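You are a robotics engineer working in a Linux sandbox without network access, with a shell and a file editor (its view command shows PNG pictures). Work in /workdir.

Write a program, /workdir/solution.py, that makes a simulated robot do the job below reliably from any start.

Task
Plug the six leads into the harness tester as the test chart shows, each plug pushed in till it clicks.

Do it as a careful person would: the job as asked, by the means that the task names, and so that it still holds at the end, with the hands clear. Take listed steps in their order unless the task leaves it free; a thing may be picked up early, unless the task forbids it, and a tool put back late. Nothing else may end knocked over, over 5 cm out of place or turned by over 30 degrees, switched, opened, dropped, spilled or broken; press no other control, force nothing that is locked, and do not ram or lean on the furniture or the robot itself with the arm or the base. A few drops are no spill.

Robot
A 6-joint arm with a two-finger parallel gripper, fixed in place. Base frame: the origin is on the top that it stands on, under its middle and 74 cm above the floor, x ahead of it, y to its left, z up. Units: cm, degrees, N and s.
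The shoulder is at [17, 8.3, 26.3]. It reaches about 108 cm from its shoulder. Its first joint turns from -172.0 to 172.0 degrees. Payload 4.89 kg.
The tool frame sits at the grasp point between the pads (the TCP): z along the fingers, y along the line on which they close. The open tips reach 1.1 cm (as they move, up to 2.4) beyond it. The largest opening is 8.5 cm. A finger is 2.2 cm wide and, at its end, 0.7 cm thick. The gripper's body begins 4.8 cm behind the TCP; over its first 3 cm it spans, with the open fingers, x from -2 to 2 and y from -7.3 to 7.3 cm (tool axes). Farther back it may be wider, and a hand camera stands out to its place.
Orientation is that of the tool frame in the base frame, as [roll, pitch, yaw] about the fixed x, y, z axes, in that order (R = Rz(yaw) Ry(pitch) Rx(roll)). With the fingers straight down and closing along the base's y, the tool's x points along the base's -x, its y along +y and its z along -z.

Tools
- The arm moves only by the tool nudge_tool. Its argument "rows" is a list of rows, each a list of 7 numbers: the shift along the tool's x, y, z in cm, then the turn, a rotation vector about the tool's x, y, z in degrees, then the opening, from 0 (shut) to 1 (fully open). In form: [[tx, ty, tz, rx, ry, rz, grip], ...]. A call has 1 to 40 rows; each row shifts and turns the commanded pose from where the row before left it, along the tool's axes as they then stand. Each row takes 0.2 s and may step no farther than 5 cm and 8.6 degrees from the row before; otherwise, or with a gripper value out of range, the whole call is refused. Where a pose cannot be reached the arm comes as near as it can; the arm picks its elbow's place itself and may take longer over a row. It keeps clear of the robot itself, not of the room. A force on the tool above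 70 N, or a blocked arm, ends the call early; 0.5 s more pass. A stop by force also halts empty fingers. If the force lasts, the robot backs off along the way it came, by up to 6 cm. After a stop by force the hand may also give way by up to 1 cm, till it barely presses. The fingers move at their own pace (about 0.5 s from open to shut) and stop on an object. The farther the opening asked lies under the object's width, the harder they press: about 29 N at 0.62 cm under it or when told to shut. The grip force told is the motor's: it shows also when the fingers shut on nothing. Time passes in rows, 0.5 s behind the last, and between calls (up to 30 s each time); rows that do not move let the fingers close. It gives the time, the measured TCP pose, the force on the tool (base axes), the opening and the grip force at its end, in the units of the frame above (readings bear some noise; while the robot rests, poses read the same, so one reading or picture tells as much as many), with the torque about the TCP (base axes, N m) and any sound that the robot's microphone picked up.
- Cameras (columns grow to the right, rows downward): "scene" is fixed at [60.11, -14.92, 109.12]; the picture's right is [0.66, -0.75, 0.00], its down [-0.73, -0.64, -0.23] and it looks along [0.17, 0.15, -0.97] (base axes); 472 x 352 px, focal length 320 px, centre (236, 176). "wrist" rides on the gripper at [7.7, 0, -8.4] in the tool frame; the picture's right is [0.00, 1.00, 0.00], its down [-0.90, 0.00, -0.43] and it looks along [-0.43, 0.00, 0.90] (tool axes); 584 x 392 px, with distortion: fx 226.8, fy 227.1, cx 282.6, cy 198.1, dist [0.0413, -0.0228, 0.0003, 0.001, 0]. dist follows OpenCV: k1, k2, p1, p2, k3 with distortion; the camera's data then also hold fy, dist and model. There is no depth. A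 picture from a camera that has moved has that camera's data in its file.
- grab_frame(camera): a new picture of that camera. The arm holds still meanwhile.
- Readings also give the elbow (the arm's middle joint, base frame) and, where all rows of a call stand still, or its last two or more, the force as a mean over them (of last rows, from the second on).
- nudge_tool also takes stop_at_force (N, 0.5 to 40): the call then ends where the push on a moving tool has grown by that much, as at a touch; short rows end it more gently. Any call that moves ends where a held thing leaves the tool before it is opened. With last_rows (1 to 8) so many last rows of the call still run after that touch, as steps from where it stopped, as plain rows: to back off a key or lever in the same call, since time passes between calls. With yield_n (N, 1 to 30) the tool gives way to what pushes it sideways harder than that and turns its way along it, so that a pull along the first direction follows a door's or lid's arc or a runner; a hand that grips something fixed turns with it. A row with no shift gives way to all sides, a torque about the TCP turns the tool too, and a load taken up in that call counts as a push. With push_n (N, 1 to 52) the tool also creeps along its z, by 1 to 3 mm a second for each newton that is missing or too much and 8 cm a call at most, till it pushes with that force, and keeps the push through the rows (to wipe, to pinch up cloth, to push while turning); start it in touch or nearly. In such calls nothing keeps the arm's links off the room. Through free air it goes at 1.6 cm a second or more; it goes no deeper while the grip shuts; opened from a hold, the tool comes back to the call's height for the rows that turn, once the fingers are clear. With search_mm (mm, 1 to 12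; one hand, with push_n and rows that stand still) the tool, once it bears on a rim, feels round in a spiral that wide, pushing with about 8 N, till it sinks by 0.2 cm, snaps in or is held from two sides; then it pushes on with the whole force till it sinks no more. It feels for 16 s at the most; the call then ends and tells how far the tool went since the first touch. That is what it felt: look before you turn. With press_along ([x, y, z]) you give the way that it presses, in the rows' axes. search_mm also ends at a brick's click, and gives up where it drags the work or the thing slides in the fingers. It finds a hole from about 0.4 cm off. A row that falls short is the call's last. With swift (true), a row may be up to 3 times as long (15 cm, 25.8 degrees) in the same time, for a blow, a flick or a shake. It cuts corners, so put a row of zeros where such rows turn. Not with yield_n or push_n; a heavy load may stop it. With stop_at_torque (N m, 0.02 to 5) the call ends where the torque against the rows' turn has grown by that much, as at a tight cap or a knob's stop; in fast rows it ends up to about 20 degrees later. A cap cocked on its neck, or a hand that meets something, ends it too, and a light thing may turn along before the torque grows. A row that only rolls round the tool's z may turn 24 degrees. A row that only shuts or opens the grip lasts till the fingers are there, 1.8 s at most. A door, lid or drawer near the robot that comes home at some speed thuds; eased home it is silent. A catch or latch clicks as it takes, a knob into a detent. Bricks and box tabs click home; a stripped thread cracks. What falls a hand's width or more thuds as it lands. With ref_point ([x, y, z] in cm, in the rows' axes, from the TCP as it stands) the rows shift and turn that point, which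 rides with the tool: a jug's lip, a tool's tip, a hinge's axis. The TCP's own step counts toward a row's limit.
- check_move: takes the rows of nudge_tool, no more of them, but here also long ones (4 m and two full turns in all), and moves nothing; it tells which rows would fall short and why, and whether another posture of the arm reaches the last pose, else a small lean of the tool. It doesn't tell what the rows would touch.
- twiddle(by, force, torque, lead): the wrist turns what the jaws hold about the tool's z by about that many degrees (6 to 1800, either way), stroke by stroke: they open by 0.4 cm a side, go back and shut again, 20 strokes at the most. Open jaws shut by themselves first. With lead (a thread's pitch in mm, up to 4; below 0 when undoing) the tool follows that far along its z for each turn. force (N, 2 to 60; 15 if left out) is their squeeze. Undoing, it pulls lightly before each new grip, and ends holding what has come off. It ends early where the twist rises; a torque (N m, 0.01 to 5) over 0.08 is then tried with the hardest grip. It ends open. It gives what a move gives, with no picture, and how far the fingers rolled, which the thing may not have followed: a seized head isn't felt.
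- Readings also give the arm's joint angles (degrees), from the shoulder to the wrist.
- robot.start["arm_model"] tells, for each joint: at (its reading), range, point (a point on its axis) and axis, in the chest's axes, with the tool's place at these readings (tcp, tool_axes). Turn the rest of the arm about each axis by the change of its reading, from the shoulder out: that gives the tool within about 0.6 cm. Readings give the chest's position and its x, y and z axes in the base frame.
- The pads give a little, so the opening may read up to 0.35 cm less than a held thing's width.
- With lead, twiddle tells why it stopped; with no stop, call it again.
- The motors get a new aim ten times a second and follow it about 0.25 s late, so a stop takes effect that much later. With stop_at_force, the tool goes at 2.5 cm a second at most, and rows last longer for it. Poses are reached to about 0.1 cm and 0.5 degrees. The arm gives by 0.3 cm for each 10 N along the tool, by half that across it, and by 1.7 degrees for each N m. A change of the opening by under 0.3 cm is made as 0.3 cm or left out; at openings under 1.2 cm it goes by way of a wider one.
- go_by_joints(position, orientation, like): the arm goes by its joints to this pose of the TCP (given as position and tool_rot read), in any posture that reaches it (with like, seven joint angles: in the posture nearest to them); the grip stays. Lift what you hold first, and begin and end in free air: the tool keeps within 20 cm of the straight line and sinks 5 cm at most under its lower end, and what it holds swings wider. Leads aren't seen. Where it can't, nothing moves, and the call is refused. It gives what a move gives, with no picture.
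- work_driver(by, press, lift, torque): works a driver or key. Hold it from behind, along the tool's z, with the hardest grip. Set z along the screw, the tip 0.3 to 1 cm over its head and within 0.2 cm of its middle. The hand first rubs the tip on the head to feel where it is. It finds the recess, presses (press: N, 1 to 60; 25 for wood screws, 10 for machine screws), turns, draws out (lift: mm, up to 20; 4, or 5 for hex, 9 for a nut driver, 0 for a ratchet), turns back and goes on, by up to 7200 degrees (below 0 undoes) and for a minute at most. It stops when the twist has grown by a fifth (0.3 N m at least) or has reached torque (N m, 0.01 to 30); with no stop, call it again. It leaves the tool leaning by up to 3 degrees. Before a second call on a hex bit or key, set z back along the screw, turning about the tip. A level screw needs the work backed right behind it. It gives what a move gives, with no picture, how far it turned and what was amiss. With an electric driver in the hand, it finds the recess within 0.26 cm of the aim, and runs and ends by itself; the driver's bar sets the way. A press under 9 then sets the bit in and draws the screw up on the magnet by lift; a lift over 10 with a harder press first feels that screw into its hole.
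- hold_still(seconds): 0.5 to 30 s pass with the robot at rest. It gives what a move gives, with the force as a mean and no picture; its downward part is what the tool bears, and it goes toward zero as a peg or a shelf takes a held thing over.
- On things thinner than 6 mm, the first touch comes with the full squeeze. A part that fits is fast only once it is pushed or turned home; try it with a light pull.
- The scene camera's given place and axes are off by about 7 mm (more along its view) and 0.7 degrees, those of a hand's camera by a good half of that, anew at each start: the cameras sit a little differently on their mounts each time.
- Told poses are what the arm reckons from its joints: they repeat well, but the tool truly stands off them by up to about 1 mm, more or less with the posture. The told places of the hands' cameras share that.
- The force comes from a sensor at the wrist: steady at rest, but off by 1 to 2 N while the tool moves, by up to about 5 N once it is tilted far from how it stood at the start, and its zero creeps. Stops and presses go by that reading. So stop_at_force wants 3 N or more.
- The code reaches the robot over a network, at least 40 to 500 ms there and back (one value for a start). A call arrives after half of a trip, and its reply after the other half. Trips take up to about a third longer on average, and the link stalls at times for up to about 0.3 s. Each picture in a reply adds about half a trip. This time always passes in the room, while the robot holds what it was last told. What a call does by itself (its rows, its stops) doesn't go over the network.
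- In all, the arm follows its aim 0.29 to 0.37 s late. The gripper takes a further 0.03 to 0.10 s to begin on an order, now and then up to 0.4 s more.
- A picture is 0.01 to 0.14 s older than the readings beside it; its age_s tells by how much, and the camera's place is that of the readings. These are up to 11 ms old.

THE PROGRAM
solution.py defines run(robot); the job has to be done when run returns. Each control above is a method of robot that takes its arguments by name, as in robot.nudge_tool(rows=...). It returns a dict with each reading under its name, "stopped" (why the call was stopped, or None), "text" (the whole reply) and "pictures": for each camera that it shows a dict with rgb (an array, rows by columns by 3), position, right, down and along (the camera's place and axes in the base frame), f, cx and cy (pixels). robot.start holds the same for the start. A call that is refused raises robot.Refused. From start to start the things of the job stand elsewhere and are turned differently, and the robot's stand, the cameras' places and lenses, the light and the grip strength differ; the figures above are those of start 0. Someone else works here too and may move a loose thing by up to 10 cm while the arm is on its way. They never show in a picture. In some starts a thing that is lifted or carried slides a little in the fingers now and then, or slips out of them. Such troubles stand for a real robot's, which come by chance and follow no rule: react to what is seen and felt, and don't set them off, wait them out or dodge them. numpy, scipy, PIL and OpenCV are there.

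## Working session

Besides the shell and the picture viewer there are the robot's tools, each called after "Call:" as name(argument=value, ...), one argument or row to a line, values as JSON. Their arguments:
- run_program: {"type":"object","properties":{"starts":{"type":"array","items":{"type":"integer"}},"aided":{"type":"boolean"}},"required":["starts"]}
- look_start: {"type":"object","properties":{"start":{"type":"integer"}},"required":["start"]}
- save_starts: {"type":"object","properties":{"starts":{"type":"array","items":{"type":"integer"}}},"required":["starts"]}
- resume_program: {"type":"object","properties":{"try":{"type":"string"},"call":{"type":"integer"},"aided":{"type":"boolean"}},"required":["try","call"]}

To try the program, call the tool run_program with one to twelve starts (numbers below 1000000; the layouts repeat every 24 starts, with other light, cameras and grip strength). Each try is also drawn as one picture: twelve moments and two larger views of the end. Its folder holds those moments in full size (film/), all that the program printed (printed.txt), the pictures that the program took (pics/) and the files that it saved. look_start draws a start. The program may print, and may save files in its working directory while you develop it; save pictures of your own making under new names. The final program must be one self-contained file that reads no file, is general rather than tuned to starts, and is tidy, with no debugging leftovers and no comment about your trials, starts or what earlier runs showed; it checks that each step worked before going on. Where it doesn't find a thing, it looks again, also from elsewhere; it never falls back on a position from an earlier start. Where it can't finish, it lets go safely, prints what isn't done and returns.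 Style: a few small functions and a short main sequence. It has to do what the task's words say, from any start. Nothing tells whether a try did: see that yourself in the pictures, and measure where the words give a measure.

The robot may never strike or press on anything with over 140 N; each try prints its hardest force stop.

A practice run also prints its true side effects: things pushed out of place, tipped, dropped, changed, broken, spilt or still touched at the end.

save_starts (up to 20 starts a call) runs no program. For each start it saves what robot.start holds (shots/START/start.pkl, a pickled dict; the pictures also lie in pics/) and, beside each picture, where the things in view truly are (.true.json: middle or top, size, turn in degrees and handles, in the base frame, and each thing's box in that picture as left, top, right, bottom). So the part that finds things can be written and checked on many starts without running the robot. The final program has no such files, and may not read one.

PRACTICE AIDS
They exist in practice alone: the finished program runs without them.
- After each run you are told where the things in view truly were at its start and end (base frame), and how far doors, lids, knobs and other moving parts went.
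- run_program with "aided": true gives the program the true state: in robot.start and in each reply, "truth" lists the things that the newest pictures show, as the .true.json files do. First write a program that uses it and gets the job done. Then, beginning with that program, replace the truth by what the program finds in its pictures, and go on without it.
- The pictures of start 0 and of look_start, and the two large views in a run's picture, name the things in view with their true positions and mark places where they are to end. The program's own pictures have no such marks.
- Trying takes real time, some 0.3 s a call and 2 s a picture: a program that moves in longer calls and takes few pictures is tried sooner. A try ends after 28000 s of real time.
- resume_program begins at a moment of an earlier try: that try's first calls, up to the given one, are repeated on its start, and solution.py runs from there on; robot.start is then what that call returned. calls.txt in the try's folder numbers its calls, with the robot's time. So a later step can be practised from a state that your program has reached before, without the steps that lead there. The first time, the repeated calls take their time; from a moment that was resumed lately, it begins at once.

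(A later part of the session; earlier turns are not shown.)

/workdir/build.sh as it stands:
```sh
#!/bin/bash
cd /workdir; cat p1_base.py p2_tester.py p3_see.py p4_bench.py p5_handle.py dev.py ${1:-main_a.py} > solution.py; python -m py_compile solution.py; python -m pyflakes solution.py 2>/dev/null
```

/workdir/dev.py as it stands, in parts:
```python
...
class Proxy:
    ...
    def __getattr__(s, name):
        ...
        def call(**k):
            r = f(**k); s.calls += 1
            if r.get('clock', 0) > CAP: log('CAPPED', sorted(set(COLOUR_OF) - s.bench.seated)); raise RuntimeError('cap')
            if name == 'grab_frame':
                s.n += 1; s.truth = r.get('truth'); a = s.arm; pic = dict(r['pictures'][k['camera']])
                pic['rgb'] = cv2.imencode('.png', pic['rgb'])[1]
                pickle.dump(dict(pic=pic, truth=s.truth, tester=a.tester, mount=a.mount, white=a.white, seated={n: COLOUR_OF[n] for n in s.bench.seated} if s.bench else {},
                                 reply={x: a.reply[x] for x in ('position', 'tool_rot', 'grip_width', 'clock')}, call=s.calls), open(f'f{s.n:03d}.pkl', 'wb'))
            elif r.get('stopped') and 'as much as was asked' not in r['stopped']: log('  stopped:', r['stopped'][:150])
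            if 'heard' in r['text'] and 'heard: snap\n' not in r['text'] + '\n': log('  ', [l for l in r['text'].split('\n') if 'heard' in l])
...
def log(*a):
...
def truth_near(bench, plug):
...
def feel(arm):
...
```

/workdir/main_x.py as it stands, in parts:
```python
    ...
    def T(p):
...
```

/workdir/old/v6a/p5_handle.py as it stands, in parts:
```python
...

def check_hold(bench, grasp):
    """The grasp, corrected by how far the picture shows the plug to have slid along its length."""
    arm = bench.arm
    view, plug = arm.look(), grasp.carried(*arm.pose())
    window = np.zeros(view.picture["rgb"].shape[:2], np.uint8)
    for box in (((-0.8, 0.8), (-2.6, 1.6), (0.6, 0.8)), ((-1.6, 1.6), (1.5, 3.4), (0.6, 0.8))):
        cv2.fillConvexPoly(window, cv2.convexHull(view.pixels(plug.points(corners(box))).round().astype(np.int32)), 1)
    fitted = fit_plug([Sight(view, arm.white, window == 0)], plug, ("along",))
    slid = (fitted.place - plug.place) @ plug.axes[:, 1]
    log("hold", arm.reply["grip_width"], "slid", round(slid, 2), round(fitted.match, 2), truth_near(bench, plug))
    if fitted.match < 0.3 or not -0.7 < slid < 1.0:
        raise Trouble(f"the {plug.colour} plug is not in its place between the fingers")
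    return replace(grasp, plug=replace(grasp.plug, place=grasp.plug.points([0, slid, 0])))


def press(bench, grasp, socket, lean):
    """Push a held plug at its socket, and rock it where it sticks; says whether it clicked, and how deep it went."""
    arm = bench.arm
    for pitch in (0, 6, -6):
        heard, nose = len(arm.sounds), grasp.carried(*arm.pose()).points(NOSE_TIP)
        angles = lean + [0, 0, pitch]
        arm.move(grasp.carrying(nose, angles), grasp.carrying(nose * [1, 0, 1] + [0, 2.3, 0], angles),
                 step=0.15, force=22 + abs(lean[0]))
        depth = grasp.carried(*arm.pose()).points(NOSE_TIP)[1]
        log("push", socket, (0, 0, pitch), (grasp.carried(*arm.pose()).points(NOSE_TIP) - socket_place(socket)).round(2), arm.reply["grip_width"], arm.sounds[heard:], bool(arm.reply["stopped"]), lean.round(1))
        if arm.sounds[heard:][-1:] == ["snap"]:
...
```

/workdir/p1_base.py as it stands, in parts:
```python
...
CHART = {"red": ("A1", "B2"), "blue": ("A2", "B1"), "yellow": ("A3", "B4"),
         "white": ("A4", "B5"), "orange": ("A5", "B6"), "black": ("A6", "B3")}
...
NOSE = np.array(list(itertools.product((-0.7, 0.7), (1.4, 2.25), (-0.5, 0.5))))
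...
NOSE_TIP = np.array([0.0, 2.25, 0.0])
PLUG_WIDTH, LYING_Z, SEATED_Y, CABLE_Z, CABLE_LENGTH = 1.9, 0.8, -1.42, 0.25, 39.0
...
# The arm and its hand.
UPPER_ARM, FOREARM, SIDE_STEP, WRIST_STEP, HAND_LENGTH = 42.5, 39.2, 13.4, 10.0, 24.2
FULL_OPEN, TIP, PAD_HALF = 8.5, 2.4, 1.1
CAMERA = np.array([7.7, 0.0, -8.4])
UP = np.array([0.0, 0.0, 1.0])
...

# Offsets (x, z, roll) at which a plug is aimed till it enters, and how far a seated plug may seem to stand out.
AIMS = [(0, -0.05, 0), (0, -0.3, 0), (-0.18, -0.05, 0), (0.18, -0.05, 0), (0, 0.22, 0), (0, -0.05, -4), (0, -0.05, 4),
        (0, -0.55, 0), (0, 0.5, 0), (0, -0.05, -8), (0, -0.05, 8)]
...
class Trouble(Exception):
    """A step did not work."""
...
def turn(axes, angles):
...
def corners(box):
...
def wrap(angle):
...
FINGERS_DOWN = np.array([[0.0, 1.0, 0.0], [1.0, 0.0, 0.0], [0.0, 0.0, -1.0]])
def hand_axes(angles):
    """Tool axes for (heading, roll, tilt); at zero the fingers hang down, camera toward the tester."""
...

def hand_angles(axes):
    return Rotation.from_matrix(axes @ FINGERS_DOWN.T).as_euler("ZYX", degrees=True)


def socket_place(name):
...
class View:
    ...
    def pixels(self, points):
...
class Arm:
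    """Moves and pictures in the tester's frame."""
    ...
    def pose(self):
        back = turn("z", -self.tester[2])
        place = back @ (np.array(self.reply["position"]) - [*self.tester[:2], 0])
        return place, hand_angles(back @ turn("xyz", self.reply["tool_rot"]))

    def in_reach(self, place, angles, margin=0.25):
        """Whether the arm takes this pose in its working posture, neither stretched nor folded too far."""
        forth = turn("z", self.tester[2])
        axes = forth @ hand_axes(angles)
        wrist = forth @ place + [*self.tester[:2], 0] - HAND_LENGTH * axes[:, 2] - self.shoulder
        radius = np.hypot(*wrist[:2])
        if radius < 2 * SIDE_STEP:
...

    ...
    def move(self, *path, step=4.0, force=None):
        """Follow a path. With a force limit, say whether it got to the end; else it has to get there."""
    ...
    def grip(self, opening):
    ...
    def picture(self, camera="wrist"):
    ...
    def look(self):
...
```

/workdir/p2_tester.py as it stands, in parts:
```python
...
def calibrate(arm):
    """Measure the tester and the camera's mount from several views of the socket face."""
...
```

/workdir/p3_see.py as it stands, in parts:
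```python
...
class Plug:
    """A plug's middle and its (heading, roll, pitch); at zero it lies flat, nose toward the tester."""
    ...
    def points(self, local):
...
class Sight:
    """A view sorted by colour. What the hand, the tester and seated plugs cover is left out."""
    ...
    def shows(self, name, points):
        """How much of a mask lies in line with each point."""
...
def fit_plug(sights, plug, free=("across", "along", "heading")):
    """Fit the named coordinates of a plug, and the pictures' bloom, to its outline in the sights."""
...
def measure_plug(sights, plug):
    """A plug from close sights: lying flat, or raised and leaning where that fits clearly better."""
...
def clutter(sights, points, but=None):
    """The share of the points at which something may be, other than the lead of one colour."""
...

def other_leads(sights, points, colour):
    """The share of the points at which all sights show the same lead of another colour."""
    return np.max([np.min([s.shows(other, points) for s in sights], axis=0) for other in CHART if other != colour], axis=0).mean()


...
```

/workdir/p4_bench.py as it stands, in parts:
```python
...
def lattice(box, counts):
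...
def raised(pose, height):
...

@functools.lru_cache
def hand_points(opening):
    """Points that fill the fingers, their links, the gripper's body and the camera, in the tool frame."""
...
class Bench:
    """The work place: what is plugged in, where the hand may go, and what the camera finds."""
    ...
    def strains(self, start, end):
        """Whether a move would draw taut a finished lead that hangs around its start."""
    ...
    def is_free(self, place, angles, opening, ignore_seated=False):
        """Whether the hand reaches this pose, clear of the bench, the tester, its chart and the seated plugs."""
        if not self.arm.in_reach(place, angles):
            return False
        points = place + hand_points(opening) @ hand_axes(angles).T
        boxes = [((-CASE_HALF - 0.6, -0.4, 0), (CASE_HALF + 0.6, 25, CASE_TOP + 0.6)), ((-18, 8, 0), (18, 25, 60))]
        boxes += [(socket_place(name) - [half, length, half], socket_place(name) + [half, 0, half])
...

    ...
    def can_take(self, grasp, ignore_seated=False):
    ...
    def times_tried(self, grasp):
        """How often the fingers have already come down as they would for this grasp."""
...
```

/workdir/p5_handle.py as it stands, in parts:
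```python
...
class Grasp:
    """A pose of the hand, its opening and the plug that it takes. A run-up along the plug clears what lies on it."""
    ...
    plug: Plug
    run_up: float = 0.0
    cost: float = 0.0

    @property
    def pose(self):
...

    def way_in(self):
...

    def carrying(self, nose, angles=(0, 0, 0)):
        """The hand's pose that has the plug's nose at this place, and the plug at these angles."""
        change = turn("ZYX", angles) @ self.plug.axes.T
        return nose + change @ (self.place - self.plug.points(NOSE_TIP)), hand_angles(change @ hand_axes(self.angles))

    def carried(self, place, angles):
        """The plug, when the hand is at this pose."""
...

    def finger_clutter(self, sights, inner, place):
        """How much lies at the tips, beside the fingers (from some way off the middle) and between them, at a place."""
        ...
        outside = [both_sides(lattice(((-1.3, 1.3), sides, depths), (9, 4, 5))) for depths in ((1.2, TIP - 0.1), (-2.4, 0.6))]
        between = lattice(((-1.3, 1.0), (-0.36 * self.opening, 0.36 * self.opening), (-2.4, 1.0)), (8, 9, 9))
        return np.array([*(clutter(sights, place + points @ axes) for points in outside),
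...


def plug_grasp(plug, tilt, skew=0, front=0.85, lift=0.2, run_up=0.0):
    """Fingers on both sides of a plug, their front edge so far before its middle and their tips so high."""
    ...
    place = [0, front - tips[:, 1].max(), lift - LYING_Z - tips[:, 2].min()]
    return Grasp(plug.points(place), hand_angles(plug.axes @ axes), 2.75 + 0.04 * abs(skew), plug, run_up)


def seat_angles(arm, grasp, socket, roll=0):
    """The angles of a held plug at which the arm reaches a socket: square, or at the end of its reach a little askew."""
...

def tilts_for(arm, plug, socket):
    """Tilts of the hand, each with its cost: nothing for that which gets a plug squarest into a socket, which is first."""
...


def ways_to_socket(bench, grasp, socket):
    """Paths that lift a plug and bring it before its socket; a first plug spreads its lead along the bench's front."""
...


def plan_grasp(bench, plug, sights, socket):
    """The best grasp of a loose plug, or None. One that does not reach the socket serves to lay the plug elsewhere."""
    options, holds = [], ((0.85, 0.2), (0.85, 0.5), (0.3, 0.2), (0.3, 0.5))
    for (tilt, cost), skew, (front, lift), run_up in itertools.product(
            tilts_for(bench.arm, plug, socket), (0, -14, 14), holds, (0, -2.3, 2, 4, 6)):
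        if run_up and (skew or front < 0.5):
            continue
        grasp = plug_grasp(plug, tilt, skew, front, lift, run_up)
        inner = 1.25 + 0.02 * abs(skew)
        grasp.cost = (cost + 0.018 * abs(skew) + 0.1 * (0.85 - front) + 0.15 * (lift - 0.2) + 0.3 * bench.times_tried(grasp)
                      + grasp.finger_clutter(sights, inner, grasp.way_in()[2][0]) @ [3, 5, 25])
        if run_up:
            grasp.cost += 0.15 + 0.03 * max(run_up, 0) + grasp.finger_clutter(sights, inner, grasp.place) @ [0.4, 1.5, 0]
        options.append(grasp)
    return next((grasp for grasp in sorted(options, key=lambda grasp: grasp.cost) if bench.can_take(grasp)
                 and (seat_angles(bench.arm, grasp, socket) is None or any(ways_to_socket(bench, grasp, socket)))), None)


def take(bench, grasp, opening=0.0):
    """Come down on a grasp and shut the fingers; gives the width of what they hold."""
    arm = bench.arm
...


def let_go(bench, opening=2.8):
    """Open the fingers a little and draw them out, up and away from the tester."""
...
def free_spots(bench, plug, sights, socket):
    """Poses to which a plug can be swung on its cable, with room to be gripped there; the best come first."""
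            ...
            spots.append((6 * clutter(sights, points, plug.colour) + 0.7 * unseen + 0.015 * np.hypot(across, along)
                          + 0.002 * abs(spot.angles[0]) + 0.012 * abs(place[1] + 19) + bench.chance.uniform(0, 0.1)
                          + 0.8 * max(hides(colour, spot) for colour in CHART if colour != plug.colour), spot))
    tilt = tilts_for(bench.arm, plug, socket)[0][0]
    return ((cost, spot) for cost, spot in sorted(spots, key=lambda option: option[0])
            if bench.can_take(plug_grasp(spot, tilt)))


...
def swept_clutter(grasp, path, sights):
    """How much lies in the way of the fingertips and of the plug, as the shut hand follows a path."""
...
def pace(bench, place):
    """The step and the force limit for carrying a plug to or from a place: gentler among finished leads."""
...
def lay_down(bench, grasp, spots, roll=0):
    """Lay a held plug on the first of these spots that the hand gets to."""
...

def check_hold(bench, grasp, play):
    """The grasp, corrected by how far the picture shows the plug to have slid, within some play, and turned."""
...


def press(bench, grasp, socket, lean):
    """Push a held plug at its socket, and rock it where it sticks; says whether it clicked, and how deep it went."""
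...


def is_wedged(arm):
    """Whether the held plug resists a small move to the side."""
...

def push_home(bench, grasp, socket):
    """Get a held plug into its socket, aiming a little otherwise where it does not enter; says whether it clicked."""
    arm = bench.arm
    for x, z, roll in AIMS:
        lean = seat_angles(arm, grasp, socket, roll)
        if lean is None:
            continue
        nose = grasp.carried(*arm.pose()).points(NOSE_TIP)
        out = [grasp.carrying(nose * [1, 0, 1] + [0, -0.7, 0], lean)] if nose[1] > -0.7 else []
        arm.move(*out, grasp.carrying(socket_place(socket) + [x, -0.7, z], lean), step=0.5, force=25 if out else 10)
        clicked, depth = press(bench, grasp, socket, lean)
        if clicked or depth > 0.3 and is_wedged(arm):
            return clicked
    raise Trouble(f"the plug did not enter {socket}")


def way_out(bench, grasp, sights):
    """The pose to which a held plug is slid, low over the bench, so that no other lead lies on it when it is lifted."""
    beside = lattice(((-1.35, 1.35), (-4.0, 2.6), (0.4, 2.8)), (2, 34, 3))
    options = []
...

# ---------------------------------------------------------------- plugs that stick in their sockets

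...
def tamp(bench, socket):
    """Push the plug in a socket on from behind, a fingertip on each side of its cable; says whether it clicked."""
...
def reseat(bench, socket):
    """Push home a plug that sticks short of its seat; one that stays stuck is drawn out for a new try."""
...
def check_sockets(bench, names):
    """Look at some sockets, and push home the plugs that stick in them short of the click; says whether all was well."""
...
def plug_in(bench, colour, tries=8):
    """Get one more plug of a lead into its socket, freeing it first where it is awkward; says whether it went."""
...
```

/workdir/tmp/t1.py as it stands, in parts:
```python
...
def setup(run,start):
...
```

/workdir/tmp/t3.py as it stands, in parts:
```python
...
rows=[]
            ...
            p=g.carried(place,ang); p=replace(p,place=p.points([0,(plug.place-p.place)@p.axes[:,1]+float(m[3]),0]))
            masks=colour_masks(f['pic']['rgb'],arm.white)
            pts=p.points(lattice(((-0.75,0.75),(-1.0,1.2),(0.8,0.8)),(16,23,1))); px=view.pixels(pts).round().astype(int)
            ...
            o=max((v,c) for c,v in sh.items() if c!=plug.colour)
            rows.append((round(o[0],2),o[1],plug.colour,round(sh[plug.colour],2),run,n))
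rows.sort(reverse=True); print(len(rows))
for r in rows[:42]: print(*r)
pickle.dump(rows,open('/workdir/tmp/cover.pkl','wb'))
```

View /workdir/tmp/a.png

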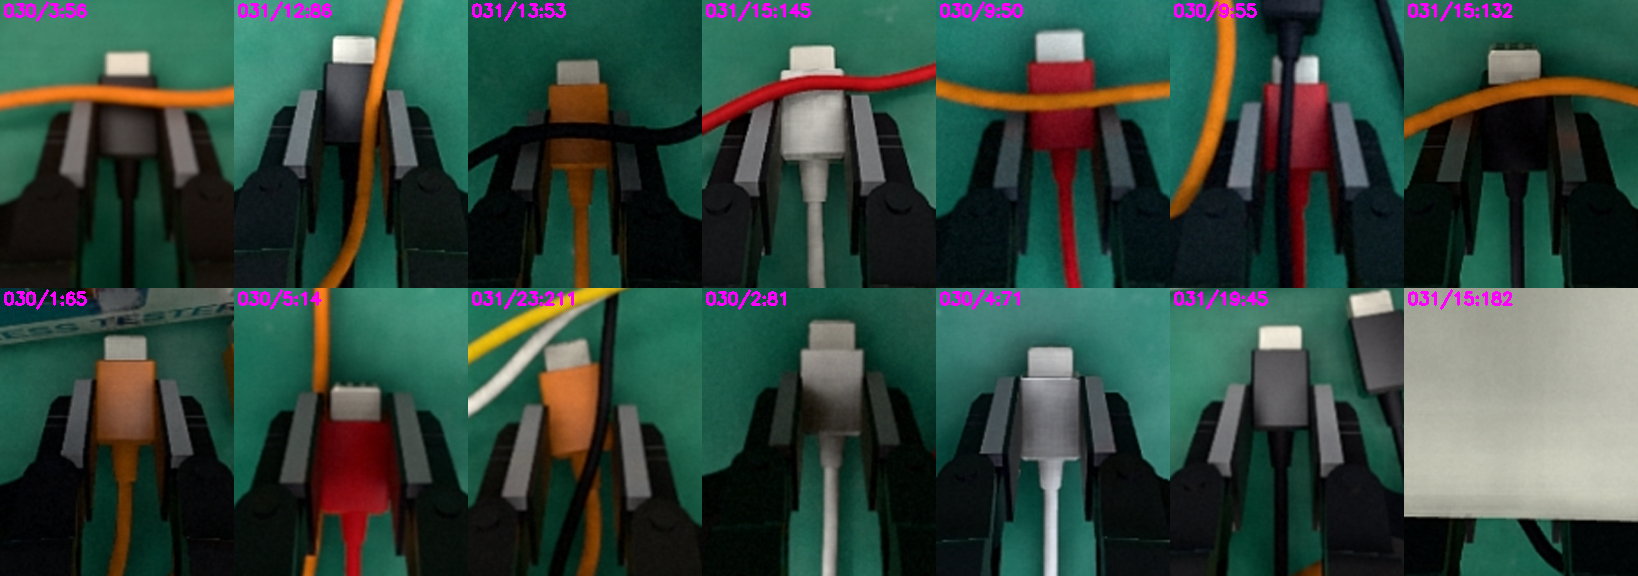

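```bash
cd /workdir && python - <<'EOF'
s=open('tmp/t3.py').read()
a=s.index("            masks=colour"); b=s.index("            rows.append")
s=s[:a]+'''            S=Sight(view,arm.white,np.zeros(view.picture['rgb'].shape[:2],bool))
            top=p.points(lattice(((-0.8,0.8),(-1.0,0.6),(0.8,0.8)),(17,5,1))).reshape(17,5,3)
            sh={c:(S.shows(c,top)*(1-S.shows(plug.colour,top))).mean(0).min() for c in CHART}
            o=max((v,c) for c,v in sh.items() if c!=plug.colour)
'''+s[b:]
s=s.replace("for r in rows[:42]: print(*r)","for i in range(0,18,2): print('   |   '.join(' '.join(map(str,r)).replace('_start','/') for r in rows[i:i+2]))")
open('tmp/t3.py','w').write(s)
EOF
python tmp/t3.py; grep -h -B5 'not between' runs/031_start*/log.txt | grep 'grasp\|regrip' | sed 's/ t[0-9]* w[0-9]*\]/]/; s/  */ /g' | cut -c1-100
cat > tmp/t5.py <<'EOF'
exec(open('/workdir/tmp/t1.py').read())
arm,b=setup('031_start14',14)
def rad(place,angles,op):
    p=(place+hand_points(op)@hand_axes(angles).T)@turn('z',arm.tester[2]).T+[*arm.tester[:2],0]-arm.shoulder
    return np.hypot(*p.T[:2]).min().round(1)
print(rad(np.array([-30.8,-5.9,8.5]),(0,15,25),8.5))
for x in (-28,-26,-24,-22): print(x,rad(np.array([x,-5.9,8.1]),(0,0,25),8.5),arm.in_reach(np.array([x,-5.9,8.1]),(0,0,25)))
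for t in (32,40,47):
    g=plug_grasp(Plug('red',socket_place('A1')+[0,SEATED_Y,0],np.zeros(3)),t); print(t,rad(*g.pose,2.8),rad(*g.carrying(socket_place('A1')+[0,.9,0]),2.0))
EOF
python tmp/t5.py
```

```text
321
0.38 yellow black 0.03 030/6 225   |   0.32 yellow black 0.02 030/6 212
0.24 red orange 0.03 031/15 59   |   0.24 orange yellow 0.01 031/23 84
0.22 orange yellow 0.03 031/23 98   |   0.21 orange black 0.01 031/12 86
0.18 white orange 0.03 031/23 136   |   0.13 black red 0.03 030/9 55
0.09 orange yellow 0.01 031/15 234   |   0.07 black orange 0.01 031/23 211
0.05 black white 0.01 031/13 66   |   0.04 black white 0.01 031/15 145
0.04 black white 0.01 030/6 147   |   0.04 black white 0.01 030/4 71
0.03 black white 0.01 030/5 73   |   0.03 black white 0.01 030/11 27
0.02 black white 0.01 031/22 74   |   0.02 black white 0.01 031/16 71
[c163 f50] grasp [ 7.5 0. 22. ] 3.31 run-up 0 0.37 0.7
[c242 f80] grasp [-0.3 -0. 22. ] 2.75 run-up -2.3 0.45 0.38
[c132 f42] grasp [-40.6 0. 9.4] 2.75 run-up 2 1.01 0.34
[c278 f96] grasp [-10.8 15.5 24.6] 2.75 run-up 4 0.29 0.0
[c501 f158] grasp [70.3 0. 40. ] 2.75 run-up -2.3 0.74 0.34
[c519 f163] grasp [75. 0. 22.] 2.75 run-up -2.3 0.53 0.61
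[c726 f222] grasp [ 2.9 0. 47. ] 2.75 run-up -2.3 1.01 0.41
13.3
-28 14.6 False
-26 16.1 True
-24 17.7 True
-22 19.4 True
32 17.3 17.4
40 17.8 18.1
47 18.2 18.5
```

```bash
cd /workdir && for r in 19 21; do grep -h 'push B4\|socket B4' runs/031_start$r/log.txt | sed 's/ f[0-9]* t[0-9]* w[0-9]*\]/]/; s/  */ /g; s/(0, 0, //; s/True//' | cut -c1-75; done; python - <<'EOF'
import re,glob,numpy as np
rows=[]
for f in glob.glob('/workdir/runs/031_start*/log.txt'):
    first=False
    for l in open(f):
        if '] hold' in l: first=True
        m=re.search(r'push (\w+) \(0, 0, 0\) \[(.*?)\] \S+ (\[.*?\])',l)
        if m and first:
            first=False; v=np.array(m[2].split(),float); rows.append((*v,'snap' in m[3],m[1]=='B6'))
r=np.array(rows,float); r=r[r[:,4]==0]; ok=r[:,3]==1
print(len(r),ok.sum(),'snap mean',r[ok,:3].mean(0).round(3),'sd',r[ok,:3].std(0).round(3)); print(r[~ok,:3].tolist())
EOF
```

```text
[c223] socket B4 None 
[c242] push B4 0) [ 0.03 0.11 -0.06] 1.92 []  [-0. 0. 0.]
[c244] push B4 0) [-0.05 -0.05 -0.27] 1.92 []  [-0. 0. 0.]
[c246] push B4 0) [-0.2 -0.05 -0.08] 1.92 []  [-0. 0. 0.]
[c248] push B4 0) [ 0.05 0.47 -0.01] 1.92 []  [-0. 0. 0.]
[c249] push B4 6) [0.08 0.42 0.06] 1.89 []  [-0. 0. 0.]
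[c250] push B4 -6) [ 0.07 0.36 -0.02] 1.89 []  [-0. 0. 0.]
[c266] socket B4 -0.01 TRUE d[ 0.01 -0.06 -0.05] yaw -0 tilt 90 z [3.8, 5.4
[c417] socket B4 0.02 TRUE d[ 0.01 -0.06 -0.05] yaw -0 tilt 90 z [3.8, 5.4]
[c249] push B4 0) [ 0.08 -0.08 0.07] 1.92 []  [-0. 0. 0.]
[c251] push B4 0) [-0.06 -0.05 -0.35] 1.92 []  [-0. 0. 0.]
[c253] push B4 0) [-0.1 0.34 -0.08] 1.92 []  [-0. 0. 0.]
[c254] push B4 6) [-0.09 0.34 -0.04] 1.92 []  [-0. 0. 0.]
[c255] push B4 -6) [-0.11 0.29 -0.1 ] 1.92 []  [-0. 0. 0.]
[c257] push B4 0) [ 0.2 -0.09 -0.03] 1.92 []  [-0. 0. 0.]
[c259] push B4 0) [-0. -0.08 0.22] 1.88 []  [-0. 0. 0.]
[c261] push B4 0) [-0.11 0.09 -0.05] 1.88 []  [-0. -4. 0.]
[c263] push B4 0) [ 0.08 -0.07 -0.11] 1.88 []  [-0. 4. 0.]
[c265] push B4 0) [ 0.06 -0.07 -0.49] 1.88 []  [-0. 0. 0.]
[c267] push B4 0) [-0. -0.08 0.47] 1.88 []  [-0. 0. 0.]
[c269] push B4 0) [-0.13 0.05 -0.05] 1.88 []  [-0. -8. 0.]
[c271] push B4 0) [ 0.1 -0.06 -0.05] 1.88 []  [-0. 8. 0.]
[c281] socket B4 None TRUE d[ -0.64 -15.26 -3.45] yaw -80 tilt 92 z [0.3, 2
[c297] push B4 0) [-0.11 0.91 -0.01] 1.88 ['snap']  [-0. 0. 0.]
[c393] socket B4 0.02 TRUE d[-0.06 -0.06 -0.05] yaw 0 tilt 89 z [3.8, 5.5]
136 119 snap mean [-0.021  0.85  -0.057] sd [0.068 0.067 0.053]
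[[-0.03, 0.53, 0.02], [0.1, -0.06, -0.03], [0.01, 0.74, -0.0], [0.13, 0.4, -0.06], [-0.01, 0.49, -0.08], [0.03, -0.23, -0.02], [0.02, -0.02, -0.15], [-0.12, 0.49, 0.02], [0.06, -0.05, 0.02], [-0.05, 0.23, -0.1], [0.05, -0.02, -0.01], [-0.01, 0.04, -0.05], [0.04, 0.02, 0.02], [-0.0, 0.38, -0.16], [0.03, 0.11, -0.06], [-0.07, 0.42, -0.01], [0.08, -0.08, 0.07]]
```

```bash
cd /workdir && cat > tmp/ed.py <<'EOF'
def sub(path, old, new, n=1):
    s=open(path).read()
    assert s.count(old)==n, (path, old[:60], s.count(old))
    open(path,'w').write(s.replace(old,new))
def block(path, start, end, new):
    s=open(path).read(); a=s.index(start); b=s.index(end,a) if end else len(s)
    open(path,'w').write(s[:a]+new+s[b:])
EOF
python - <<'EOF'
exec(open('/workdir/tmp/ed.py').read())
B='p1_base.py'
block(B,'AIMS =','FLUSH =','''AIMS = [(0, 0, 0), (0, -0.25, 0), (-0.18, 0, 0), (0.18, 0, 0), (0, 0.27, 0), (0, 0, -4), (0, 0, 4),
        (0, -0.5, 0), (0, 0.55, 0), (0, 0, -8), (0, 0, 8)]
''')
sub(B,'''def hand_angles(axes):
    return Rotation.from_matrix(axes @ FINGERS_DOWN.T).as_euler("ZYX", degrees=True)
''','''def hand_angles(axes, near):
    """The angles for some tool axes, the heading counted within half a turn of a given one."""
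    heading, roll, tilt = Rotation.from_matrix(axes @ FINGERS_DOWN.T).as_euler("ZYX", degrees=True)
    return np.array([near + wrap(heading - near), roll, tilt])
''')
sub(B,'''        back = turn("z", -self.tester[2])
        place = back @ (np.array(self.reply["position"]) - [*self.tester[:2], 0])
        return place, hand_angles(back @ turn("xyz", self.reply["tool_rot"]))
''','''        back, joints = turn("z", -self.tester[2]), self.reply["joint angles"]
        place = back @ (np.array(self.reply["position"]) - [*self.tester[:2], 0])
        return place, hand_angles(back @ turn("xyz", self.reply["tool_rot"]), joints[0] + 90 - joints[-1] - self.tester[2])

    def from_shoulder(self, points):
        """Points of the tester's frame as offsets from the shoulder, in the base's axes."""
        return points @ turn("z", self.tester[2]).T + [*self.tester[:2], 0] - self.shoulder
''')
sub(B,'''        forth = turn("z", self.tester[2])
        axes = forth @ hand_axes(angles)
        wrist = forth @ place + [*self.tester[:2], 0] - HAND_LENGTH * axes[:, 2] - self.shoulder
''','''        axes = turn("z", self.tester[2]) @ hand_axes(angles)
        wrist = self.from_shoulder(place) - HAND_LENGTH * axes[:, 2]
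''')
sub(B,'''UPPER_ARM, FOREARM, SIDE_STEP, WRIST_STEP, HAND_LENGTH = 42.5, 39.2, 13.4, 10.0, 24.2
''','''UPPER_ARM, FOREARM, SIDE_STEP, WRIST_STEP, HAND_LENGTH = 42.5, 39.2, 13.4, 10.0, 24.2
BASE_ROOM = 16.5
''')

N='p4_bench.py'
sub(N,'''        """Whether the hand reaches this pose, clear of the bench, the tester, its chart and the seated plugs."""
        if not self.arm.in_reach(place, angles):
            return False
        points = place + hand_points(opening) @ hand_axes(angles).T
''','''        """Whether the hand reaches this pose, clear of the robot, the bench, the tester, its chart and seated plugs."""
        points = place + hand_points(opening) @ hand_axes(angles).T
        if not self.arm.in_reach(place, angles) or np.hypot(*self.arm.from_shoulder(points).T[:2]).min() < BASE_ROOM:
            return False
''')

sub('p3_see.py','''


def other_leads''','''

def other_leads''')
sub('p3_see.py','''@functools.lru_cache
def cable_stencil''','''def is_straddled(sight, plug):
    """Whether another lead runs lengthwise over a plug. A white plug's own shadows come out black."""
    top = plug.points(lattice(((-0.8, 0.8), (-1.0, 0.6), (0.8, 0.8)), (17, 5, 1))).reshape(17, 5, 3)
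    shares = [(sight.shows(other, top) * (1 - sight.shows(plug.colour, top))).mean(0).min() for other in CHART]
    return max(shares) > (0.11 if plug.colour == "white" else 0.06)


@functools.lru_cache
def cable_stencil''')

P='p5_handle.py'
sub(P,'''    run_up: float = 0.0
    cost: float = 0.0
''','''    run_up: float = 0.0
    cost: float = 0.0
    is_direct: bool = True
''')
sub(P,'''        return nose + change @ (self.place - self.plug.points(NOSE_TIP)), hand_angles(change @ hand_axes(self.angles))
''','''        heading = self.angles[0] + wrap(angles[0] - self.plug.angles[0])
        return (nose + change @ (self.place - self.plug.points(NOSE_TIP)),
                hand_angles(change @ hand_axes(self.angles), heading))
''')
sub(P,'''    def finger_clutter(self''','''    def flipped(self, half_turn):
        """The same grasp with the fingers swapped and the camera behind."""
        return replace(self, angles=self.angles * [1, -1, -1] + [half_turn, 0, 0], cost=self.cost + 0.3)

    def finger_clutter(self''')
sub(P,'((-1.3, 1.0), (-0.36','((-1.2, 1.2), (-0.36')
sub(P,'''    return Grasp(plug.points(place), hand_angles(plug.axes @ axes), 2.75 + 0.04 * abs(skew), plug, run_up)
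''','''    return Grasp(plug.points(place), hand_angles(plug.axes @ axes, plug.angles[0]), 2.75 + 0.04 * abs(skew), plug, run_up)
''')
block(P,'def tilts_for','def ways_to_socket','''def tilt_costs(arm, plug, socket):
    """The tilts of the hand that get a plug into a socket, each with a cost that is nothing for the squarest."""
    leans = {tilt: seat_angles(arm, plug_grasp(plug, tilt), socket) for tilt in TILTS}
    askew = {tilt: abs(lean[0]) for tilt, lean in leans.items() if lean is not None}
    if not askew:
        raise Trouble(f"{socket} is out of reach")
    best = min(askew, key=askew.get)
    return {tilt: 0.004 * abs(tilt - best) + 0.4 * (askew[tilt] - askew[best]) for tilt in askew}


''')
sub(B,'''# Offsets (x, z, roll)''','''# The tilts of the hand and the (front, lift) of its fingertips with which a plug may be held.
TILTS = (22, 32, 10, 40, 47)
HOLDS = ((0.85, 0.2), (0.85, 0.5), (0.3, 0.2), (0.3, 0.5))

# Offsets (x, z, roll)''')
block(P,'def plan_grasp','def take(','''def plan_grasp(bench, plug, sights, socket):
    """The best grasp of a loose plug, or None. One that does not reach the socket serves to lay the plug elsewhere."""
    options, costs = [], tilt_costs(bench.arm, plug, socket)
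    for tilt, skew, (front, lift), run_up in itertools.product(TILTS, (0, -14, 14), HOLDS, (0, -2.3, 2, 4, 6)):
        if run_up and (skew or front < 0.5):
            continue
        grasp = replace(plug_grasp(plug, tilt, skew, front, lift, run_up), is_direct=tilt in costs)
        inner = 1.25 + 0.02 * abs(skew)
        grasp.cost = (costs.get(tilt, 0.7) + 0.018 * abs(skew) + 0.1 * (0.85 - front) + 0.15 * (lift - 0.2)
                      + grasp.finger_clutter(sights, inner, grasp.way_in()[2][0]) @ [3, 5, 25] + 0.3 * bench.times_tried(grasp))
        if run_up:
            grasp.cost += 0.15 + 0.03 * max(run_up, 0) + grasp.finger_clutter(sights, inner, grasp.place) @ [0.4, 1.5, 0]
        options += [grasp, grasp.flipped(-np.copysign(180, plug.angles[0]))][:1 + (tilt < 25)]
    return next((grasp for grasp in sorted(options, key=lambda grasp: grasp.cost)
                 if bench.can_take(grasp) and (not grasp.is_direct or any(ways_to_socket(bench, grasp, socket)))), None)


''')
sub(P,'''    """Come down on a grasp and shut the fingers; gives the width of what they hold."""''','''    """Come down on a grasp and shut the fingers; gives the width of what they hold."""''')
sub(P,'''    tilt = tilts_for(bench.arm, plug, socket)[0][0]
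    return ((cost, spot) for cost, spot in sorted(spots, key=lambda option: option[0])
            if bench.can_take(plug_grasp(spot, tilt)))
''','''    tilts = tilt_costs(bench.arm, plug, socket)
    return ((cost, spot) for cost, spot in sorted(spots, key=lambda option: option[0])
            if bench.can_take(plug_grasp(spot, min(tilts, key=tilts.get))))
''')
sub(P,'0.002 * abs(spot.angles[0])','0.004 * abs(spot.angles[0])')
block(P,'def check_hold','def press(','''def check_hold(bench, grasp):
    """Look at a held plug; gives the grasp, corrected by how far the plug has slid and turned in the fingers."""
    arm, colour = bench.arm, grasp.plug.colour
    if not 1.45 < arm.reply["grip_width"] < 2.5:
        raise Trouble(f"the {colour} plug is not between the fingers")
    view, plug = arm.look(), grasp.carried(*arm.pose())
    window = np.zeros(view.picture["rgb"].shape[:2], np.uint8)
    beyond = 1.6 if (view.place - plug.place) @ plug.axes[:, 1] > -4 else 0.8
    for box in (((-0.9, 0.9), (-2.6, 1.6), (0.6, 0.8)), ((-beyond, beyond), (1.5, 3.4), (0.6, 0.8))):
        cv2.fillConvexPoly(window, cv2.convexHull(view.pixels(plug.points(corners(box))).round().astype(np.int32)), 1)
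    sight = Sight(view, arm.white, window == 0)
    if sight.shows("shown", plug.points(NOSE)).max() < 0.5:
        return grasp
    fitted = fit_plug([sight], plug)
    slid, turned = (fitted.place - plug.place) @ plug.axes[:, 1], wrap(fitted.angles[0] - plug.angles[0])
    log("hold", arm.reply["grip_width"], "slid", round(slid, 2), "turned", round(turned, 1), round(fitted.match, 2), round(plug.angles[0]), truth_near(bench, plug))
    if fitted.match < 0.3 or abs(slid) > 1.0 or abs(turned) > 15:
        raise Trouble(f"the {colour} plug is not in its place between the fingers")
    if is_straddled(sight, fitted):
        raise Trouble(f"another lead is between the fingers with the {colour} plug")
    place = grasp.plug.points([-0.45 * np.radians(turned), slid, 0])
    return replace(grasp, plug=Plug(colour, place, grasp.plug.angles + [turned, 0, 0]))


''')
block(P,'def push_home','def way_out','''def push_home(bench, grasp, socket):
    """Get a held plug into its socket, aiming about the best place so far till it enters; says whether it clicked."""
    arm, aim, deepest = bench.arm, socket_place(socket) + [0, -0.7, -0.05], 0.25
    for x, z, roll in AIMS:
        lean = seat_angles(arm, grasp, socket, roll)
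        if lean is None:
            continue
        nose = grasp.carried(*arm.pose()).points(NOSE_TIP)
        out = [grasp.carrying(nose * [1, 0, 1] + [0, -0.7, 0], lean)] if nose[1] > -0.7 else []
        arm.move(*out, grasp.carrying(aim + [x, 0, z], lean), step=0.5, force=25 if out else 10)
        clicked, depth = press(bench, grasp, socket, lean)
        if clicked or depth > 0.3 and is_wedged(arm):
            return clicked
        if depth > deepest:
            aim, deepest = aim + [x, 0, z], depth
    raise Trouble(f"the plug did not enter {socket}")


''')
block(P,'def way_out','# ---------------------------------------------------------------- plugs that stick','''def slide_out(bench, grasp, sights):
    """Slide a held plug low over the bench till no other lead lies on it and it can be lifted; gives the grasp there."""
    beside = lattice(((-1.35, 1.35), (-4.0, 2.6), (0.4, 2.8)), (2, 34, 3))
    options = []
    for across, along in itertools.product((0, -2.5, 2.5), (0, -2, 2, -3.5, 3.5, -5, 5)):
        pose = grasp.place + turn("z", grasp.plug.angles[0]) @ [across, along, 0.4], grasp.angles
        plug = grasp.carried(*pose)
        is_clear = plug.points(NOSE)[:, 1].max() < -0.7 and bench.is_free(*pose, 2.0)
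        if across == along == 0 or is_clear and along * grasp.run_up >= 0 and not bench.strains(grasp.place, pose[0]):
            options.append((7 * clutter(sights, plug.points(beside), plug.colour) + 0.5 * swept_clutter(grasp, [pose], sights)
                            + 0.03 * abs(along) + 0.06 * abs(across) + 0.3 * bool(grasp.run_up and not along)
                            + (not is_clear), across, along, pose))
    log("out", [(round(float(o[0]), 2), *o[1:3]) for o in (options[0], min(options))])
    pose = min(options)[-1]
    bench.arm.move(pose, **pace(bench, pose[0]))
    return replace(grasp, place=pose[0], plug=grasp.carried(*pose))


def carry(bench, grasp, socket):
    """Bring a held plug before its socket; where its lead catches, take another way."""
    for way in ways_to_socket(bench, grasp, socket):
        if bench.arm.move(*way, **pace(bench, grasp.plug.place)):
            return
        log("caught", feel(bench.arm))
        if bench.arm.reply["grip_width"] < 1.5:
            raise Trouble(f"the {grasp.plug.colour} plug slipped from the fingers")
    raise Trouble(f"the {grasp.plug.colour} plug did not get to {socket}")


def regrip(bench, grasp, plug):
    """Open the fingers and shut them anew on a plug that lies so; gives that grasp, or None where there is no room."""
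    place, angles = grasp.carrying(plug.points(NOSE_TIP), plug.angles)
    if not bench.is_free(place, angles, grasp.opening):
        return None
    bench.arm.grip(grasp.opening)
    bench.arm.move((place, angles), force=6)
    bench.arm.grip(0.0)
    log("regrip", plug.angles.round(), bench.arm.reply["grip_width"])
    return replace(grasp, place=place, angles=angles, plug=plug)


def pick_up(bench, planned):
    """Take a plug, and again where it stands on an edge or has moved in the fingers; gives the grasp as it came out."""
    grasp, width = planned, take(bench, planned)
    log("grasp", grasp.angles.round(1), grasp.opening, "run-up", grasp.run_up, round(grasp.cost, 2), width, grasp.is_direct)
    for roll in (14, -14, 28, -28) if 2.09 < width < 2.55 else ():
        if abs(bench.arm.reply["grip_width"] - PLUG_WIDTH) > 0.1:
            rolled = replace(planned.plug, place=planned.plug.place + abs(roll) / 50 * UP, angles=planned.plug.angles + [0, roll, 0])
            grasp = regrip(bench, planned, rolled) or grasp
    held = check_hold(bench, grasp)
    if np.linalg.norm(held.plug.place - grasp.plug.place) > 0.28 or abs(held.plug.angles - grasp.plug.angles)[0] > 1.8:
        grasp = regrip(bench, grasp, held.plug)
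        return check_hold(bench, grasp) if grasp else held
    return held


def set_aside(bench, grasp, sights, socket):
    """Lay a held plug on a free spot; one that lay on its side is rolled on the way."""
    spots = (spot for _, spot in free_spots(bench, grasp.plug, sights, socket))
    spots = sorted(itertools.islice(spots, 30), key=lambda spot: bench.strains(grasp.plug.place, spot.place))
    roll = bench.chance.choice((-30, 30)) if bench.arm.reply["grip_width"] < 1.78 else 0
    lay_down(bench, grasp, [*spots[:2], grasp.plug], roll)
    let_go(bench)


def insert(bench, grasp, sights, socket):
    """Take a plug, carry it to its socket and push it home. One held amiss is set aside, and one that fails put back."""
    grasp = slide_out(bench, pick_up(bench, grasp), sights)
    if not grasp.is_direct or not -0.12 < bench.arm.reply["grip_width"] - PLUG_WIDTH < 0.2:
        return set_aside(bench, grasp, sights, socket)
    try:
        carry(bench, grasp, socket)
        grasp = check_hold(bench, grasp)
        clicked = push_home(bench, grasp, socket)
    except Trouble as trouble:
        log("failed", trouble)
        lay_down(bench, grasp, [grasp.plug])
        raise
    let_go(bench)
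    if not clicked:
        return reseat(bench, socket)
    bench.seated.add(socket)
    if abs(grasp.carried(*bench.arm.pose()).angles[0]) > 2:
        tamp(bench, socket)


''')
sub('dev.py',"('position', 'tool_rot', 'grip_width', 'clock')","('position', 'tool_rot', 'grip_width', 'clock', 'joint angles')")
EOF
./build.sh; cat main_x.py | head -30
cat > tmp/t2.py <<'EOF'
exec(open('/workdir/tmp/t1.py').read())
import time
arm,b=setup('031_start17',17)
for frames,rough,s in (((202,203),Plug('black',np.array([17.1,-10.3,.8]),np.array([-109.,0,0])),'A6'),((258,259),Plug('black',np.array([20.8,-13.8,.8]),np.array([-120.,0,0])),'B3')):
    S=[sight(b,'031_start17',n) for n in frames]
    plug=measure_plug(S[:2],rough)
    t=time.time(); g=plan_grasp(b,plug,S[:2],s); print(plug, g and (g.cost,g.angles,g.is_direct), time.time()-t)
    if g: print([(p.round(1),a.round()) for p,a in next(ways_to_socket(b,g,s))])
EOF
python tmp/t2.py
```

```text
def run(robot):
    arm, bench = resume(robot, '020_start5', 5, ['A1', 'B2', 'B6'], 0.0)
    plug = Plug('orange', np.array([-10.42, -6.46, 1.25]), np.array([76.8, 0, -13.1]))
    def T(p):
        arm.look(); return truth_near(bench, p)[5:]
    grasp = plug_grasp(plug, 42, -14)
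    print(feel(arm), grasp.pose)
    grasp = replace(grasp, place=arm.pose()[0], angles=arm.pose()[1])
    spot = Plug('orange', np.array([-6, -16.5, 0.8]), np.array([90.0, 0, 0]))
    arm.shift(4 * UP, force=8, step=1.0)
    arm.move(grasp.carrying(spot.points(NOSE_TIP) + 4 * UP, spot.angles), step=1.0, force=8)
    arm.move(grasp.carrying(spot.points(NOSE_TIP) + 0.2 * UP, spot.angles), step=1.0, force=8)
    let_go(bench)
    for roll in (50, -50, 50, -50, 50):
        p, sights = bench.inspect(spot)
        print('seen', p.place.round(1), p.angles.round(), round(p.match, 2), truth_near(bench, p))
        grasp = plug_grasp(p, 10)
        print(' width', take(bench, grasp))
        for h in np.arange(0.3, 5, 0.2):
            end = grasp.carrying(p.points(NOSE_TIP) + h * UP, p.angles + [0, roll, 0])
            if bench.is_free(*end, 2.8): break
        print(' roll', roll, 'h', h, arm.move(raised(grasp.pose, h), end, step=1.0, force=8), T(p))
        arm.grip(2.8); print(' after', T(p))
        arm.move(raised(end, 4), raised(grasp.pose, 7))
        spot = p
Plug(colour='black', place=array([ 17.09098007, -10.29682413,   0.8       ]), angles=array([-109.30243389,    0.        ,    0.        ]), match=np.float64(0.6194042338864281)) (np.float64(2.0370130844712255), array([ 70.69756611,   0.        , -10.        ]), True) 0.6599369049072266
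[(array([ 16.5, -10.1,  10.3]), array([ 71.,   0., -10.])), (array([ 16.5, -10.1,  10.3]), array([ 71.,   0., -10.])), (array([ -2.5, -13.9,  10.3]), array([180.,   0., -10.])), (array([-3.5, -6.1,  8.1]), array([180.,   0., -10.]))]
Plug(colour='black', place=array([ 20.79382361, -13.76276649,   1.06461706]), angles=array([-120.79572206,    0.        ,    9.57277325]), match=np.float64(0.5938386995572141)) (np.float64(0.6277982697097074), array([ 59.20427794,   0.        , -31.57277325]), True) 0.6700897216796875
[(array([ 19.6, -13. ,   9.8]), array([ 59.,   0., -32.])), (array([ 19.6, -13. ,   9.8]), array([ 59.,   0., -32.])), (array([ 10.9, -17.3,  10. ]), array([180.,   0., -22.])), (array([11.9, -6.5,  7.9]), array([180.,   0., -22.]))]
```

```bash
cd /workdir && python - <<'EOF'
exec(open('/workdir/tmp/ed.py').read())
P='p5_handle.py'
sub(P,'''        options += [grasp, grasp.flipped(-np.copysign(180, plug.angles[0]))][:1 + (tilt < 25)]
''','''        options += [grasp, grasp.flipped(180), grasp.flipped(-180)] if grasp.angles[2] < 25 else [grasp]
''')
sub(P,'''    pose = min(options)[-1]
    bench.arm.move(pose, **pace(bench, pose[0]))
    return replace(grasp, place=pose[0], plug=grasp.carried(*pose))
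''','''    pose = min(options)[-1]
    bench.arm.move(pose, **pace(bench, pose[0]))
    place, angles = raised(pose, -0.4)
    return replace(grasp, place=place, plug=grasp.carried(place, angles))
''')
EOF
cat > main_x.py <<'EOF'
_fl = Grasp.flipped
Grasp.flipped = lambda self, h: replace(_fl(self, h), cost=self.cost - 0.3)
def run(robot):
    arm = Arm(robot); calibrate(arm); bench = Bench(arm)
    for colour in ('black', 'white'):
        for _ in range(2): plug_in(bench, colour, 2)
    check_sockets(bench, ['A1', 'A4', 'A6', 'B3', 'B5'])
EOF
./build.sh main_x.py
```

```text
(no output)
```

Call:
run_program(
  starts=[14,22,3],
  aided=true,
)

```text
start 14: the program ran to its end; ended at 271 s after 118 calls; force stops 0; side effects: none; picture: runs/032_start14/film.png
truly, at the start (base frame, cm): red lead middle [29.4, 55.7, 0.3]; red plug middle [17.6, 51.9, 0.8], turned 94.0 degrees; red plug middle [17.1, 57.5, 0.8], turned 94.0 degrees; blue lead middle [43.1, 19.8, 0.2]; blue plug middle [31.5, 15.3, 0.8], turned 98.0 degrees; blue plug middle [30.7, 20.9, 0.8], turned 98.0 degrees; yellow lead middle [32.0, 77.9, 0.3]; yellow plug middle [19.6, 76.9, 0.8], turned 82.0 degrees; yellow plug middle [20.4, 82.4, 0.8], turned 82.0 degrees; white lead middle [39.1, 32.2, 0.3]; white plug middle [27.6, 27.6, 0.8], turned 99.0 degrees; white plug middle [26.8, 33.1, 0.8], turned 99.0 degrees; orange lead middle [25.1, 37.1, 0.3]; orange plug middle [13.1, 33.6, 0.8], turned 93.0 degrees; orange plug middle [12.9, 39.2, 0.8], turned 93.0 degrees; black lead middle [25.3, 64.8, 0.3]
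truly, at the end (base frame, cm): red lead middle [29.4, 55.1, 0.3]; red plug middle [17.5, 51.9, 0.8], turned 93.0 degrees; red plug middle [17.2, 57.5, 0.8], turned 92.0 degrees; blue lead middle [43.1, 19.8, 0.2]; blue plug middle [31.5, 15.3, 0.8], turned 98.0 degrees; blue plug middle [30.7, 20.9, 0.8], turned 98.0 degrees; yellow lead middle [32.0, 77.9, 0.3]; yellow plug middle [19.6, 76.9, 0.8], turned 82.0 degrees; white lead middle [20.4, 50.2, 3.5]; white plug middle [11.9, 66.3, 4.6], turned 89.0 degrees; orange lead middle [25.0, 38.1, 0.3]; black lead middle [23.3, 50.1, 2.4]; black plug middle [11.9, 42.5, 4.6], turned 90.0 degrees; black plug middle [11.9, 57.9, 4.6], turned 90.0 degrees; test chart middle [-14.2, 46.5, 18.5], turned 92.0 degrees

start 22: the program ran to its end; ended at 281 s after 123 calls; force stops 0; side effects: none; picture: runs/032_start22/film.png
truly, at the start (base frame, cm): red lead middle [52.9, -9.2, 0.3]; red plug middle [43.2, -16.9, 0.8], turned 115.0 degrees; red plug middle [40.8, -11.8, 0.8], turned 115.0 degrees; blue lead middle [85.4, -36.4, 0.3]; blue plug middle [77.9, -46.2, 0.8], turned 129.0 degrees; blue plug middle [74.3, -41.8, 0.8], turned 129.0 degrees; yellow lead middle [48.3, 21.0, 0.0]; yellow plug middle [43.3, 9.8, 0.8], turned 142.0 degrees; yellow plug middle [38.7, 13.2, 0.8], turned 143.0 degrees; white lead middle [74.8, -10.9, 0.3]; white plug middle [71.6, -22.8, 0.8], turned 152.0 degrees; white plug middle [66.7, -20.2, 0.8], turned 152.0 degrees; orange lead middle [64.9, -15.8, 0.3]; orange plug middle [60.0, -27.6, 0.8], turned 137.0 degrees; orange plug middle [55.9, -23.8, 0.8], turned 137.0 degrees; black lead middle [42.6, 9.4, 0.3]
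truly, at the end (base frame, cm): red lead middle [53.9, -10.6, 0.3]; red plug middle [43.2, -16.9, 0.8], turned 113.0 degrees; red plug middle [41.6, -11.6, 0.8], turned 104.0 degrees; blue lead middle [85.4, -36.4, 0.3]; blue plug middle [77.9, -46.2, 0.8], turned 129.0 degrees; blue plug middle [74.3, -41.8, 0.8], turned 129.0 degrees; yellow lead middle [53.9, 10.6, 0.3]; yellow plug middle [53.9, -5.7, 0.9], turned 176.0 degrees; yellow plug middle [38.8, 12.7, 0.8], turned 105.0 degrees; white lead middle [49.6, -13.7, 3.5]; white plug middle [55.1, -31.0, 4.6], turned 135.0 degrees; white plug middle [32.3, -8.3, 4.6], turned 135.0 degrees; orange lead middle [63.6, -14.9, 0.3]; orange plug middle [60.1, -27.2, 0.8], turned 150.0 degrees; orange plug middle [55.9, -23.9, 0.8], turned 140.0 degrees; black lead middle [51.3, -11.3, 2.4]

start 3: the program ran to its end; ended at 348 s after 164 calls; force stops 0; side effects: none; picture: runs/032_start3/film.png
truly, at the start (base frame, cm): red lead middle [78.2, -2.7, 0.3]; red plug middle [76.8, 9.6, 0.8], turned -6.0 degrees; red plug middle [82.4, 8.9, 0.8], turned -6.0 degrees; blue lead middle [37.7, 8.5, 0.3]; blue plug middle [36.4, 20.8, 0.8], turned -7.0 degrees; blue plug middle [41.9, 20.2, 0.8], turned -7.0 degrees; yellow lead middle [102.8, -7.0, 0.3]; yellow plug middle [102.0, 5.4, 0.8], turned -9.0 degrees; yellow plug middle [107.5, 4.5, 0.8], turned -9.0 degrees; white lead middle [54.6, -6.7, 0.3]; white plug middle [55.4, 5.7, 0.8], turned -17.0 degrees; white plug middle [60.7, 4.1, 0.8], turned -17.0 degrees; orange lead middle [71.8, 4.3, 0.3]; orange plug middle [70.7, 16.7, 0.8], turned -8.0 degrees; orange plug middle [76.2, 15.9, 0.8], turned -8.0 degrees; black lead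 middle [96.5, 0.3, 0.3]
truly, at the end (base frame, cm): red lead middle [80.6, -2.6, 0.3]; red plug middle [76.8, 9.4, 0.8], turned 4.0 degrees; red plug middle [82.3, 9.4, 0.8], turned 5.0 degrees; blue lead middle [37.7, 8.5, 0.3]; yellow lead middle [102.8, -7.0, 0.3]; yellow plug middle [102.0, 5.4, 0.8], turned -9.0 degrees; yellow plug middle [107.5, 4.5, 0.8], turned -9.0 degrees; white lead middle [80.2, 9.7, 3.5]; white plug middle [64.1, 18.1, 4.6], turned 0.0 degrees; white plug middle [96.3, 18.1, 4.6], turned 0.0 degrees; orange lead middle [72.2, 4.3, 0.3]; orange plug middle [70.7, 16.8, 0.8], turned -6.0 degrees; orange plug middle [76.2, 15.9, 0.8], turned -8.0 degrees; black lead middle [80.2, 6.7, 2.3]; black plug middle [72.5, 18.1, 4.6], turned 0.0 degrees; black plug middle [87.9, 18.1, 4.6], turned 0.0 degrees
```

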